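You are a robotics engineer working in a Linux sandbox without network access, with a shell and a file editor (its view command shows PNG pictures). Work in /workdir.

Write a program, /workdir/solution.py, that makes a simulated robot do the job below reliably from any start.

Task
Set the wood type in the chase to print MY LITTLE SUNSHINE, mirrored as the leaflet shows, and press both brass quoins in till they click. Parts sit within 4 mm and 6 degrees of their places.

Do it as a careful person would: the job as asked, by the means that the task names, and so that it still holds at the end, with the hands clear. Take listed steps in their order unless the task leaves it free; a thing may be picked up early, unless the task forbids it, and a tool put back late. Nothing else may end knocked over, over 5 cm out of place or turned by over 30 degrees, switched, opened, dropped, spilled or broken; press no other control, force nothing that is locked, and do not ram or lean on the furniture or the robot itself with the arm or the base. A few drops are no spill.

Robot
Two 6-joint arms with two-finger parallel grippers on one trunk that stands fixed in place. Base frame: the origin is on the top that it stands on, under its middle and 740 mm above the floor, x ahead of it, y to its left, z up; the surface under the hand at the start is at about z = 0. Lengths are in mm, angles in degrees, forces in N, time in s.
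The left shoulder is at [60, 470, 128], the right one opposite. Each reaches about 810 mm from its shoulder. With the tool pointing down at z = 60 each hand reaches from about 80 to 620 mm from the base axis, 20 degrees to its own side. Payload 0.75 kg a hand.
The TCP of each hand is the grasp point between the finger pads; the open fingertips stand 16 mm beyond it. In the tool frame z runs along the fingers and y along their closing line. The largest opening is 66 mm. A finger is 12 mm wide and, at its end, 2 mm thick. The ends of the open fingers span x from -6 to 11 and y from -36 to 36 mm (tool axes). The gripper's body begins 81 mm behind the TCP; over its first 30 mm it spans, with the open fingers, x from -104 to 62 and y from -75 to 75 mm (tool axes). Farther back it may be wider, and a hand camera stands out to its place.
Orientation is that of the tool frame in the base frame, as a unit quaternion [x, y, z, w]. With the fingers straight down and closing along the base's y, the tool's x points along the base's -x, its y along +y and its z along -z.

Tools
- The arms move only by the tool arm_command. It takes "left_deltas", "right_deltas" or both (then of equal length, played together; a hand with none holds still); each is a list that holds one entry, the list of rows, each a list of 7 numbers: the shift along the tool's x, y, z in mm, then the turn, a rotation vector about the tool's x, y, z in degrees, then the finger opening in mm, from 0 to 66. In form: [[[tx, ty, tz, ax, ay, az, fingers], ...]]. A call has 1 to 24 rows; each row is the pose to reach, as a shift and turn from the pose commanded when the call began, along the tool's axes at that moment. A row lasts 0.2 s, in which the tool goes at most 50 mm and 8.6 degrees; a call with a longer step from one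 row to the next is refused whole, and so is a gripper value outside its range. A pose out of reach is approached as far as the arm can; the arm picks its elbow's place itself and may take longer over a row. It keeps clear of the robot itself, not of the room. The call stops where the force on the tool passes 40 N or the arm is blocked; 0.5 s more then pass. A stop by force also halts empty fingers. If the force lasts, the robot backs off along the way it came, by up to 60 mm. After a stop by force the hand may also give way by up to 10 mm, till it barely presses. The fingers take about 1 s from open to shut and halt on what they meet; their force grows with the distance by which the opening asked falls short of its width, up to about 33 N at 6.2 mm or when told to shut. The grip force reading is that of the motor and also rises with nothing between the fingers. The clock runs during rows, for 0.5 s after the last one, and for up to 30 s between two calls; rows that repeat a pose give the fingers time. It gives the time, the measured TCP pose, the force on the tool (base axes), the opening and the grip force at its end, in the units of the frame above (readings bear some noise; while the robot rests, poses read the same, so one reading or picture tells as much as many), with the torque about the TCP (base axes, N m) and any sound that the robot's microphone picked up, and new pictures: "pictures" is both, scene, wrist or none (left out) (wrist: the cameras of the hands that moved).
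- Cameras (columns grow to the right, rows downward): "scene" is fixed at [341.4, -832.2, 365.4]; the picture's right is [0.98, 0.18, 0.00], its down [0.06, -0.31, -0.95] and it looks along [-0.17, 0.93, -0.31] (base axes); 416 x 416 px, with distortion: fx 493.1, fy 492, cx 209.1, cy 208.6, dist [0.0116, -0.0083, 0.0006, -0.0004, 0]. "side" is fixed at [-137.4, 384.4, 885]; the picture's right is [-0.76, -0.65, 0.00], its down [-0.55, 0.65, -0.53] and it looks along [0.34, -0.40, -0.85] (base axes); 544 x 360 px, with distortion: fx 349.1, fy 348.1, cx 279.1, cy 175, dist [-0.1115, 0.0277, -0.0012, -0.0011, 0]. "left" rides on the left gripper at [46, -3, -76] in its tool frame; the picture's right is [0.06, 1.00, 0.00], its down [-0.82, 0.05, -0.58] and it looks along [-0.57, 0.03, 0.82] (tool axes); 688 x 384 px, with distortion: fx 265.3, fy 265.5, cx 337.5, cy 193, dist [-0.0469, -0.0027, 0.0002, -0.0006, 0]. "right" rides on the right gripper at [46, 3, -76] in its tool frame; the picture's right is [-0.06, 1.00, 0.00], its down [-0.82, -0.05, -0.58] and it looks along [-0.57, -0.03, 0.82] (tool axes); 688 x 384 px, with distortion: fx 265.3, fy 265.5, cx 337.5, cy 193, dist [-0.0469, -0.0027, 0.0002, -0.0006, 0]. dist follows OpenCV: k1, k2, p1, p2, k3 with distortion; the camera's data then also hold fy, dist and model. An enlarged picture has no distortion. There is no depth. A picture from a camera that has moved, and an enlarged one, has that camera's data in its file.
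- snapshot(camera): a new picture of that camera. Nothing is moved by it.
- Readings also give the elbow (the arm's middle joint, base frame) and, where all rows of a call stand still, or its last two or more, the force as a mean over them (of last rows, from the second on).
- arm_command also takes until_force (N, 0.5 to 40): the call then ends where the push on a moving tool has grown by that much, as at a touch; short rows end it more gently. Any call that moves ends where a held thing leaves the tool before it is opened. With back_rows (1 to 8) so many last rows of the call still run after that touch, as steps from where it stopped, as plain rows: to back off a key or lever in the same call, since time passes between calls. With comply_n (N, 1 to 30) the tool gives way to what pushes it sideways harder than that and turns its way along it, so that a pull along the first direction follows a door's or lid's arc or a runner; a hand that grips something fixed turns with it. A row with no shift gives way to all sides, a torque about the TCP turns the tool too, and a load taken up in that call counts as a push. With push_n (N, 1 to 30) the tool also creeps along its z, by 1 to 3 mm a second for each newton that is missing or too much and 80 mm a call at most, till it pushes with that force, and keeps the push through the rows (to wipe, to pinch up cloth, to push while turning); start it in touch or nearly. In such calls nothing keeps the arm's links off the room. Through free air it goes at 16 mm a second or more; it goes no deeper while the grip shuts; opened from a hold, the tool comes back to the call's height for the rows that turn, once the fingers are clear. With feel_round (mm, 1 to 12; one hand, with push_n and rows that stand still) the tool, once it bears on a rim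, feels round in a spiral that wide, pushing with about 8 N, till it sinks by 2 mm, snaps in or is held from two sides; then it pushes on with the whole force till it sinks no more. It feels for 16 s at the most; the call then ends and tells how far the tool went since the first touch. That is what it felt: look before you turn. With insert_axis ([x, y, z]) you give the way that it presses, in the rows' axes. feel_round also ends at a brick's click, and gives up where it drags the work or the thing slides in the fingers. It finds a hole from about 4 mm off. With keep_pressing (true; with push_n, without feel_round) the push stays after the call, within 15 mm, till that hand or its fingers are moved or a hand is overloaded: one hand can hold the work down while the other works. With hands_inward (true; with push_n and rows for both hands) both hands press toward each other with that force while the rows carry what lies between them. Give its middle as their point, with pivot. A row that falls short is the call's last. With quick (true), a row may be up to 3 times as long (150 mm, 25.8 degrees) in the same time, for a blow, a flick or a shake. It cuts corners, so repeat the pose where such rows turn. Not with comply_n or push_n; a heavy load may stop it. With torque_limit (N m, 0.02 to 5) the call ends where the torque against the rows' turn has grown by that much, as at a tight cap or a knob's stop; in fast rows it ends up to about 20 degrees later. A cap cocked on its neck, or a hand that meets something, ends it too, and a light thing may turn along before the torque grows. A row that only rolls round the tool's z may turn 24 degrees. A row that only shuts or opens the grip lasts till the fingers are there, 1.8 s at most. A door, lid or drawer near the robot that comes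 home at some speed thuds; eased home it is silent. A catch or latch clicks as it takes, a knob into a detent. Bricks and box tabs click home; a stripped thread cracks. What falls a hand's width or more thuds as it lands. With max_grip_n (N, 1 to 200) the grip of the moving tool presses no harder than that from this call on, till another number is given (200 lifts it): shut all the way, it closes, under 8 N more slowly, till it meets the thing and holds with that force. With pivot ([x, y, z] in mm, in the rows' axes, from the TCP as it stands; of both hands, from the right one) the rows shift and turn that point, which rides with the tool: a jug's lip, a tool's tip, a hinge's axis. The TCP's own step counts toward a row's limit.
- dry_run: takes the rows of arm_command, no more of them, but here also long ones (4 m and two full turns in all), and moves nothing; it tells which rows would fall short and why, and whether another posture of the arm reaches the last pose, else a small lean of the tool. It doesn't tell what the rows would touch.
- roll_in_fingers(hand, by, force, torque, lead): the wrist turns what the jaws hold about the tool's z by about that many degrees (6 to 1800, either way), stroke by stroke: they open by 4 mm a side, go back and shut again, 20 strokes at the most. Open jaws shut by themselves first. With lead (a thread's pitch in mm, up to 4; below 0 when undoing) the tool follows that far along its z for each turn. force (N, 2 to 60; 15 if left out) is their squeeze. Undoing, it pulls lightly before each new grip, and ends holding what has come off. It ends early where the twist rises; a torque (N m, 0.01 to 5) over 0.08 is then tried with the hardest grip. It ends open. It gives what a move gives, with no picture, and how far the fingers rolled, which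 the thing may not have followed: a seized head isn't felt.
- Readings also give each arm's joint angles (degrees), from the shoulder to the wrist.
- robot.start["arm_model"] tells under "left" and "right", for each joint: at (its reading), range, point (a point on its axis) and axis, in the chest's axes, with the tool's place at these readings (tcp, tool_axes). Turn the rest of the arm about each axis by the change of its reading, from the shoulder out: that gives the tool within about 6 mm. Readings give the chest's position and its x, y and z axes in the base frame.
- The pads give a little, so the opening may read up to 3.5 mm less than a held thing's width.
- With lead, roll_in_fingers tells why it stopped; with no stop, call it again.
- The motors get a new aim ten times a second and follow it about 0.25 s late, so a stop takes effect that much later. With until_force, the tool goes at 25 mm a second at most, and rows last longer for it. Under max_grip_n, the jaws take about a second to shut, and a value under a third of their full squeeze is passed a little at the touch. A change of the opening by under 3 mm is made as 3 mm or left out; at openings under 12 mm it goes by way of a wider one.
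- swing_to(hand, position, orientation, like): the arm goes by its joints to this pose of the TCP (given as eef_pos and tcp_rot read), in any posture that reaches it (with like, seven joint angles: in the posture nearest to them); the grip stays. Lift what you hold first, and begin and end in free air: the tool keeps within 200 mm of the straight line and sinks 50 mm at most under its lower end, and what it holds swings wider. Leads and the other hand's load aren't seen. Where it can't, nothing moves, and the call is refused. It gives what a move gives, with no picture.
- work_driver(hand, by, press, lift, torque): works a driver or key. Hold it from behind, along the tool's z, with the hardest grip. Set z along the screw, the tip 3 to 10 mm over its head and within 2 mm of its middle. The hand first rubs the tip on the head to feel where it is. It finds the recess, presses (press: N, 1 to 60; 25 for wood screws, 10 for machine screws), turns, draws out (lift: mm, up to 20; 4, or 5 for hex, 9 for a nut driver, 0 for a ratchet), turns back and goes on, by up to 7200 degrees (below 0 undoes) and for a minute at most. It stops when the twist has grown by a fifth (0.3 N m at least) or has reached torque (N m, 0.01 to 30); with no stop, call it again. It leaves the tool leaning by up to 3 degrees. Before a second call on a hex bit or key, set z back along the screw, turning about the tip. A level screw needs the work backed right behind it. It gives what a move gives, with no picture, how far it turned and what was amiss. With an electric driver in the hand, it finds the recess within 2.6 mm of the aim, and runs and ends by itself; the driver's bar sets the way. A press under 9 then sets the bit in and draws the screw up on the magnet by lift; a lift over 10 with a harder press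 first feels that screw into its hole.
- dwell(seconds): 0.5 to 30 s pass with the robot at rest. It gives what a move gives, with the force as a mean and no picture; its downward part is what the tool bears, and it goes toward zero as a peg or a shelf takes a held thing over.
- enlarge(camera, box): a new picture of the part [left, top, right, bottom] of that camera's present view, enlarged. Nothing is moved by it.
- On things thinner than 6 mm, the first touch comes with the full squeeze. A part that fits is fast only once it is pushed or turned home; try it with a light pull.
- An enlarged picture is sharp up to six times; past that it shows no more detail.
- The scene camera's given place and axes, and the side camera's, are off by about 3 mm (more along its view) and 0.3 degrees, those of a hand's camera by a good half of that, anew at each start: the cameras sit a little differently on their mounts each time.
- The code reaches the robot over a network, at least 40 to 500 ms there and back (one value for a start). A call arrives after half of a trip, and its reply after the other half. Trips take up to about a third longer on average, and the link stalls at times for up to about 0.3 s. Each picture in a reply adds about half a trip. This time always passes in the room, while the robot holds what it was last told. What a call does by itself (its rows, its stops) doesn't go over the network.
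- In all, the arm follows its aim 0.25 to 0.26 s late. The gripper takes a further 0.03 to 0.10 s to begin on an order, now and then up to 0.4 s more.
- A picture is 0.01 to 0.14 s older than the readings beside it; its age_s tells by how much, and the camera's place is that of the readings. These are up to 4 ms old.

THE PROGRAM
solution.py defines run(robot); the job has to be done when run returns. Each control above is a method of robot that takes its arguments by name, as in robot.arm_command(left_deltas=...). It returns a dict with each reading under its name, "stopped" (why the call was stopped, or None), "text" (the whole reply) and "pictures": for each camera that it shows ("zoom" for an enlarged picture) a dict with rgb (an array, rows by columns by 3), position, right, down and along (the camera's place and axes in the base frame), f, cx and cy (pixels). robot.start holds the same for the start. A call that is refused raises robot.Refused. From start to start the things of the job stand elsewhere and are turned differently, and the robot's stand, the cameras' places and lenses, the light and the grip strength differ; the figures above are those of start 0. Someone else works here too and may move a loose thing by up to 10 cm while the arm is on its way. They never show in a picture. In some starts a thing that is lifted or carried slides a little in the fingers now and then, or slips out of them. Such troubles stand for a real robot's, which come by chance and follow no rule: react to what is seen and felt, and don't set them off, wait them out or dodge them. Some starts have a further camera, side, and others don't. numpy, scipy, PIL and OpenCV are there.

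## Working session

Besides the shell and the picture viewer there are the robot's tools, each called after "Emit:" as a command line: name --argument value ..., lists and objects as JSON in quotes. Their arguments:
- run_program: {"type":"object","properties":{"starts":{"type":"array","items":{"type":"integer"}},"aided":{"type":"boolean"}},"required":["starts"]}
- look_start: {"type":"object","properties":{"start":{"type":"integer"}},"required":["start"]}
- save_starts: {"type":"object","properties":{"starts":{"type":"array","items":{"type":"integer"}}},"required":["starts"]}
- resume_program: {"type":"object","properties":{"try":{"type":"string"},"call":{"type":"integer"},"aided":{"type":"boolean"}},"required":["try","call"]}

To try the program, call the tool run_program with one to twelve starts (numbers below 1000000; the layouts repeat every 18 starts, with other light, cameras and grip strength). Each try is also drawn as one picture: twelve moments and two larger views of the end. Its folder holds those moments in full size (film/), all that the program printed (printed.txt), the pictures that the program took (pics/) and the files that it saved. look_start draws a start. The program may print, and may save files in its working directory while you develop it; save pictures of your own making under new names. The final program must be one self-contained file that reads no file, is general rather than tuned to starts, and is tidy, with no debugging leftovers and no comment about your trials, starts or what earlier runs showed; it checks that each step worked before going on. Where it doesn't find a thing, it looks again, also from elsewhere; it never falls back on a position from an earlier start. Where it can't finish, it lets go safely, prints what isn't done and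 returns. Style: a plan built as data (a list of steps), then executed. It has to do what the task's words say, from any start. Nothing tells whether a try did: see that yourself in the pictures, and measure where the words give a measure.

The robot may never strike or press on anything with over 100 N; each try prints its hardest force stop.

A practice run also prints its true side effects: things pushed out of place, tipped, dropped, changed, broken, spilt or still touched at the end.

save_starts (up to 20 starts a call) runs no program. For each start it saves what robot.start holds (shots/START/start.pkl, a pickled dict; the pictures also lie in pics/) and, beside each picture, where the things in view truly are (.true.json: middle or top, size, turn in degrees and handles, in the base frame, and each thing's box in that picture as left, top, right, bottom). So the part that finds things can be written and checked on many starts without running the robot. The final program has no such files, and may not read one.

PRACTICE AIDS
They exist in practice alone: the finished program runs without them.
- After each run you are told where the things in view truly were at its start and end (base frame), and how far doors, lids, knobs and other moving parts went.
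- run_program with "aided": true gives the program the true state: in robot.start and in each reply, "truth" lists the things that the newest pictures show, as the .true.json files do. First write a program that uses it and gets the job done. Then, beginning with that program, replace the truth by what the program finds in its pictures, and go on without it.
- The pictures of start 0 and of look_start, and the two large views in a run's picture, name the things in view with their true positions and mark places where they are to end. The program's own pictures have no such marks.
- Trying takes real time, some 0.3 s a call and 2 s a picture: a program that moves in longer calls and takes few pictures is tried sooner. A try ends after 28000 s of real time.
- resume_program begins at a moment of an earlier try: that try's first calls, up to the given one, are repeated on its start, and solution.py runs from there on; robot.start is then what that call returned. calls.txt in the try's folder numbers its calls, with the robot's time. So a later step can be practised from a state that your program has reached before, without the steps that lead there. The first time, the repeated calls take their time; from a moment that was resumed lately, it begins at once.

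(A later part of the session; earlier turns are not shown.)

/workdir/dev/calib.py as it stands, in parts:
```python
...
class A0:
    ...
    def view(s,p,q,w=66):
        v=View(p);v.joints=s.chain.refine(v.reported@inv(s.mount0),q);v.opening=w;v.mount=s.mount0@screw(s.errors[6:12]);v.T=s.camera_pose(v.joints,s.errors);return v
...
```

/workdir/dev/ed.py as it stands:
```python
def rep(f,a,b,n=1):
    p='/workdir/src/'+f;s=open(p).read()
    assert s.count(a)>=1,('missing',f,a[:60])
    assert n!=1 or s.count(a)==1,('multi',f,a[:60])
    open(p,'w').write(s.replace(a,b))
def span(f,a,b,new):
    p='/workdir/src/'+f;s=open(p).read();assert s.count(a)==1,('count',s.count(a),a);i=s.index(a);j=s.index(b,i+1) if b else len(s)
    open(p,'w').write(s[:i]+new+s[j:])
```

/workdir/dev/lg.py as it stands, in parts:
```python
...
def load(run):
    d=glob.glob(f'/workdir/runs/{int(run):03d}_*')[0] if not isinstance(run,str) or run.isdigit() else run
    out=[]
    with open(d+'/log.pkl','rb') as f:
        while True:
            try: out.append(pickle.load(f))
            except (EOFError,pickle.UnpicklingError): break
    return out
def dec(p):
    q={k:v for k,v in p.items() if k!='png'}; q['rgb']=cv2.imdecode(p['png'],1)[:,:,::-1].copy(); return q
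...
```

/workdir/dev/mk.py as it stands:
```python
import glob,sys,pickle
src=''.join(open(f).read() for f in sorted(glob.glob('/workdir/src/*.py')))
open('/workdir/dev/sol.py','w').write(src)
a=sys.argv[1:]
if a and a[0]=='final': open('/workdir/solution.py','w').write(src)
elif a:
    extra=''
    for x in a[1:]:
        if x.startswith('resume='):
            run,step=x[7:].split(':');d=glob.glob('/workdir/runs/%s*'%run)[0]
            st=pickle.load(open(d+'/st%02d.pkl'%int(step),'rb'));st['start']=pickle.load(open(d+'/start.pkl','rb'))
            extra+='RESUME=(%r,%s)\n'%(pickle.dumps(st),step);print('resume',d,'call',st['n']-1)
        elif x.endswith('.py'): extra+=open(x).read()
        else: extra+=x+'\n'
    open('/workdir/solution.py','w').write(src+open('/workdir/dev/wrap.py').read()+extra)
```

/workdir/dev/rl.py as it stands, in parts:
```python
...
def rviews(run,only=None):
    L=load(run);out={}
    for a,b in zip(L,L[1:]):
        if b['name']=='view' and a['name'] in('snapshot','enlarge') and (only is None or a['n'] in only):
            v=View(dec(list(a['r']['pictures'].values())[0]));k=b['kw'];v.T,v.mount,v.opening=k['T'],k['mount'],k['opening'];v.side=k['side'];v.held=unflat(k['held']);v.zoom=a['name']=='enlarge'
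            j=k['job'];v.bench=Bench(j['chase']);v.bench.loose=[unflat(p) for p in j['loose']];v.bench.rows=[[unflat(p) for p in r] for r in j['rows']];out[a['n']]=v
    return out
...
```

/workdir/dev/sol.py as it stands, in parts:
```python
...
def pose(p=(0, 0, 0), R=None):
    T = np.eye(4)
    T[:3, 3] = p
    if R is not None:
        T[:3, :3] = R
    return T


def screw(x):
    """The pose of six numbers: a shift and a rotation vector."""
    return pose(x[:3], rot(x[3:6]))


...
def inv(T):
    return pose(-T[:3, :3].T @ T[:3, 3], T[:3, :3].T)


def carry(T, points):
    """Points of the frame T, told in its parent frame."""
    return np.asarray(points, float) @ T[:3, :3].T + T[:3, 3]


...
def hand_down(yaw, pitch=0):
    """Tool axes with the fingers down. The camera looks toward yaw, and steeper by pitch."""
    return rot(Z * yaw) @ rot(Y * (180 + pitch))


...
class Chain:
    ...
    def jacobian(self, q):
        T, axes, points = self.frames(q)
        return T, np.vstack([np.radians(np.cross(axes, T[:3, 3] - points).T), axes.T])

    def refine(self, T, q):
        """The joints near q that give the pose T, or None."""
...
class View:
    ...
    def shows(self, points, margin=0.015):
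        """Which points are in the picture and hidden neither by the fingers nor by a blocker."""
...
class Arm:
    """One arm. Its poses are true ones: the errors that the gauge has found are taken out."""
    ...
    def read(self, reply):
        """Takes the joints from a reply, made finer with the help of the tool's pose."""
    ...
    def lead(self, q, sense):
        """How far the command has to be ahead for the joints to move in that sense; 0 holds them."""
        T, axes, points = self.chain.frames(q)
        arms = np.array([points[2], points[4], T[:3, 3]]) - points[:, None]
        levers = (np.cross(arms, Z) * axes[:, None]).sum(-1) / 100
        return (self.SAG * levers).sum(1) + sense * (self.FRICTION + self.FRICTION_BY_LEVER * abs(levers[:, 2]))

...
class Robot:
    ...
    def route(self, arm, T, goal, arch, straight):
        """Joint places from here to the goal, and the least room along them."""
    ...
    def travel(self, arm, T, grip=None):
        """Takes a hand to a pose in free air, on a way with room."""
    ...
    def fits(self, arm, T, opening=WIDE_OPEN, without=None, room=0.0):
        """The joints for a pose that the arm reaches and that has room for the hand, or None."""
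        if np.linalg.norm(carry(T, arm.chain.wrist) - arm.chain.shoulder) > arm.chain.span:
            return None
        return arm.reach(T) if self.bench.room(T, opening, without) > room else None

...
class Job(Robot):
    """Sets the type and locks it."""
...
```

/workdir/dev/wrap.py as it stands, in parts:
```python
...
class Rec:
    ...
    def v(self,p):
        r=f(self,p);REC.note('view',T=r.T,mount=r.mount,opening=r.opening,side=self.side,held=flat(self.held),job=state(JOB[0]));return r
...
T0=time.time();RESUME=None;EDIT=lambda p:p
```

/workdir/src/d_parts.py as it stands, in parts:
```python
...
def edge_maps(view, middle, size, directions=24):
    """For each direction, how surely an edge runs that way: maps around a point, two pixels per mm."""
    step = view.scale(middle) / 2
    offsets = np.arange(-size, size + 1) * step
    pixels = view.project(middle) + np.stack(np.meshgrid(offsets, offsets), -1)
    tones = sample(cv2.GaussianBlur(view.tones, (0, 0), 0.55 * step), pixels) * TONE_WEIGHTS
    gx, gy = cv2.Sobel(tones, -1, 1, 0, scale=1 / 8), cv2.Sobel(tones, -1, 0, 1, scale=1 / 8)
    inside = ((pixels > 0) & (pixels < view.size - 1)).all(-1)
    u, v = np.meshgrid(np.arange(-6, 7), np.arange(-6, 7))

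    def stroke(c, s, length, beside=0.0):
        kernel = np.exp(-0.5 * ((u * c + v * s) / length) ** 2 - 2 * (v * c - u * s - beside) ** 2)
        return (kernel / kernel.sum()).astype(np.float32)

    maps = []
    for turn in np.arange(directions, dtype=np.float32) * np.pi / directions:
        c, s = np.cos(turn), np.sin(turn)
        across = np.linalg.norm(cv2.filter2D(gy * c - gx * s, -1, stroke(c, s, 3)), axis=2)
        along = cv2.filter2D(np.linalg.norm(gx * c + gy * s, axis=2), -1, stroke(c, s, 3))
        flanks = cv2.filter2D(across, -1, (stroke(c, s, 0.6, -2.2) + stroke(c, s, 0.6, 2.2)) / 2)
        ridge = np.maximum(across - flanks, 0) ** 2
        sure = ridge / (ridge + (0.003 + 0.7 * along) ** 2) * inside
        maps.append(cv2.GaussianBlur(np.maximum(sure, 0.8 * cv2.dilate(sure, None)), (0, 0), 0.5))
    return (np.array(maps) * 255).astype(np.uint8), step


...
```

```bash
cd /workdir/dev; python - <<'E'
from ed import *
rep('d_parts.py','''    inside = ((pixels > 0) & (pixels < view.size - 1)).all(-1)
''','''    rays = np.dstack([(pixels - view.centre) / view.f, np.ones(pixels.shape[:2])])
    inside = view.shows(carry(view.T, rays * (carry(inv(view.T), middle)[2] + 12)), 0)
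''')
E
python mk.py; cat > k2.py <<'E'
from rl import *
import collections
class R: start=pickle.load(open('../shots/3/start.pkl','rb'))
j=Job(R);j.bench=rviews(10,only=[235])[235].bench
rng=np.random.default_rng(1);why=collections.Counter()
def rnd(a):
    while 1:
        T=pose((rng.uniform(-50,500),a.sign*rng.uniform(-100,420),rng.uniform(70,170)),hand_down(rng.uniform(-180,180),rng.choice([0,10,-20,0,35,-35])))
        q=j.fits(a,T,room=12)
        if q is not None: return T,q
bad=0;t=time.time()
for i in range(250):
    a=j.arms[i%2];j.working=a;(T0,a.q),(T,q)=rnd(a),rnd(a);a.follow=lambda *x,**k:None
    try: j.travel(a,T)
    except Stopped:
        bad+=1;print(a.side,T0[:3,3],T[:3,3],a.q,q,[round(j.route(a,T,q,ar,s)[1],0) for ar in (0,25,70,140) for s in (1,0)])
print(bad,time.time()-t)
E
python k2.py | cut -c1-230 | sed 's/np.float64//g' | tail -14
```

```text
0 9.311926126480103
```

```bash
cd /workdir/dev; grep -v -E "glide|settle" ../runs/011_start3/trace.txt | grep -B8 -m1 Traceback | cut -c1-200;  grep -v -E "glide|settle" ../runs/010_start3/trace.txt | grep -B4 -m1 Traceback | cut -c1-200; cat > k3.py <<'E'
from rl import *
for run in (10,11):
    L=load(run);last=[e for e in L if e['name']=='arm_command'][-1];v=[e for e in L if e['name']=='view'][-1]['kw']
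    print(last['n'],list(last['kw']),last['r']['left_joint angles'],last['r']['right_joint angles'],last['r']['left_eef_pos'],last['r']['right_eef_pos'],last['r']['left_elbow'],last['r']['right_elbow'],v['job']['working'])
E
python k3.py
```

```text
 756 1285.3    scan right
 758 1285.3     observe right [ 160. -323.   15.] -> (None V)  
 759 1285.3     observe right [  89.5 -351.5   15. ] -> (None V)  
 762 1297.6    scan left
 764 1297.6     observe left [451. 334.  15.] -> (None V)  
 765 1302.5    scan left
 767 1302.5     observe left [151. 334.  15.] -> (None V)  
 767 1302.5   identify <None [-82.3  18.7   9.8] tilt0 yaw-180 h[21.1 20.3 20.3] s0.76 m0.00>
Traceback (most recent call last):
Traceback (most recent call last):
444 ['right_deltas'] [28.0, -29.6, 0.0, 115.9, 4.1, 89.9, 32.4] [29.6, -29.0, 0.0, 116.4, -2.2, 90.2, 28.7] [244.7, 356.0, 239.0] [250.9, -370.6, 233.6] [-25.0, 515.1, 418.1] [-21.1, -516.1, 419.0] right
765 ['left_deltas'] [23.2, -42.7, 0.0, 140.5, 13.6, 75.1, 115.9] [29.1, -29.5, 0.0, 116.1, -1.8, 90.5, 28.2] [191.8, 364.3, 154.9] [250.0, -371.9, 236.9] [-86.9, 533.2, 388.9] [-24.1, -517.0, 417.9] left
```

```bash
cd /workdir/dev; cat > v7.py <<'E'
from rl import *
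for run in (9,10):
  L=load(run)
  class Rb: start=None
  Rb.start=[e for e in L if e['name']=='start'][0]['r'];Rb.start['pictures']={c:dec(p) for c,p in Rb.start['pictures'].items()}
  for side in ('left','right'):
    arm=Arm(Rb,side);ch=arm.chain;A=[];B=[]
    for e in L:
        k=e['kw']
        if e['name']=='swing_to' and k['hand']==side: T=pose(k['position'],Rotation.from_quat(k['orientation']).as_matrix())
        if e['name']=='arm_command' and side+'_deltas' in k:
            if e['r']['stopped']: break
            rows=k[side+'_deltas'][0];T=T@screw(rows[-1][:6]);arm.read(e['r']);q=arm.q
            if q[2]<35: continue
            d=ch.refine(T,q)-q-arm.lead(q,0);_,J=ch.jacobian(q)
            tau=np.degrees(J[:3]).T@e['r'][side+'_ft_force']/1000+J[3:].T@e['r'][side+'_torque']
            A.append(d);B.append(tau)
    A,B=np.array(A),np.array(B);np.set_printoptions(precision=2)
    K=(A*B).sum(0)/(A*A).sum(0);print(run,side,len(A),'K Nm/deg',K,'res',(B-K*A).std(0),'tau',B.std(0))
E
python v7.py
```

```text
9 left 15 K Nm/deg [ 0.33  0.74 -7.15  0.98  3.35 -0.05] res [1.39 0.59 2.42 0.4  2.79 0.05] tau [1.39 0.9  4.6  0.44 3.01 0.05]
9 right 19 K Nm/deg [ 0.08  0.55 -6.97  0.06  2.56 -0.07] res [1.06 0.97 2.48 0.49 2.88 0.05] tau [1.06 1.13 4.82 0.49 2.99 0.05]
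10 left 97 K Nm/deg [-0.11  0.61 -6.5   0.    2.61 -0.06] res [0.87 0.91 2.78 0.33 2.82 0.04] tau [0.87 1.07 4.46 0.33 2.93 0.05]
10 right 93 K Nm/deg [-0.49  0.58 -6.22 -0.07  0.82 -0.05] res [0.78 1.08 2.71 0.31 2.46 0.05] tau [0.79 1.12 3.81 0.31 2.46 0.05]
```

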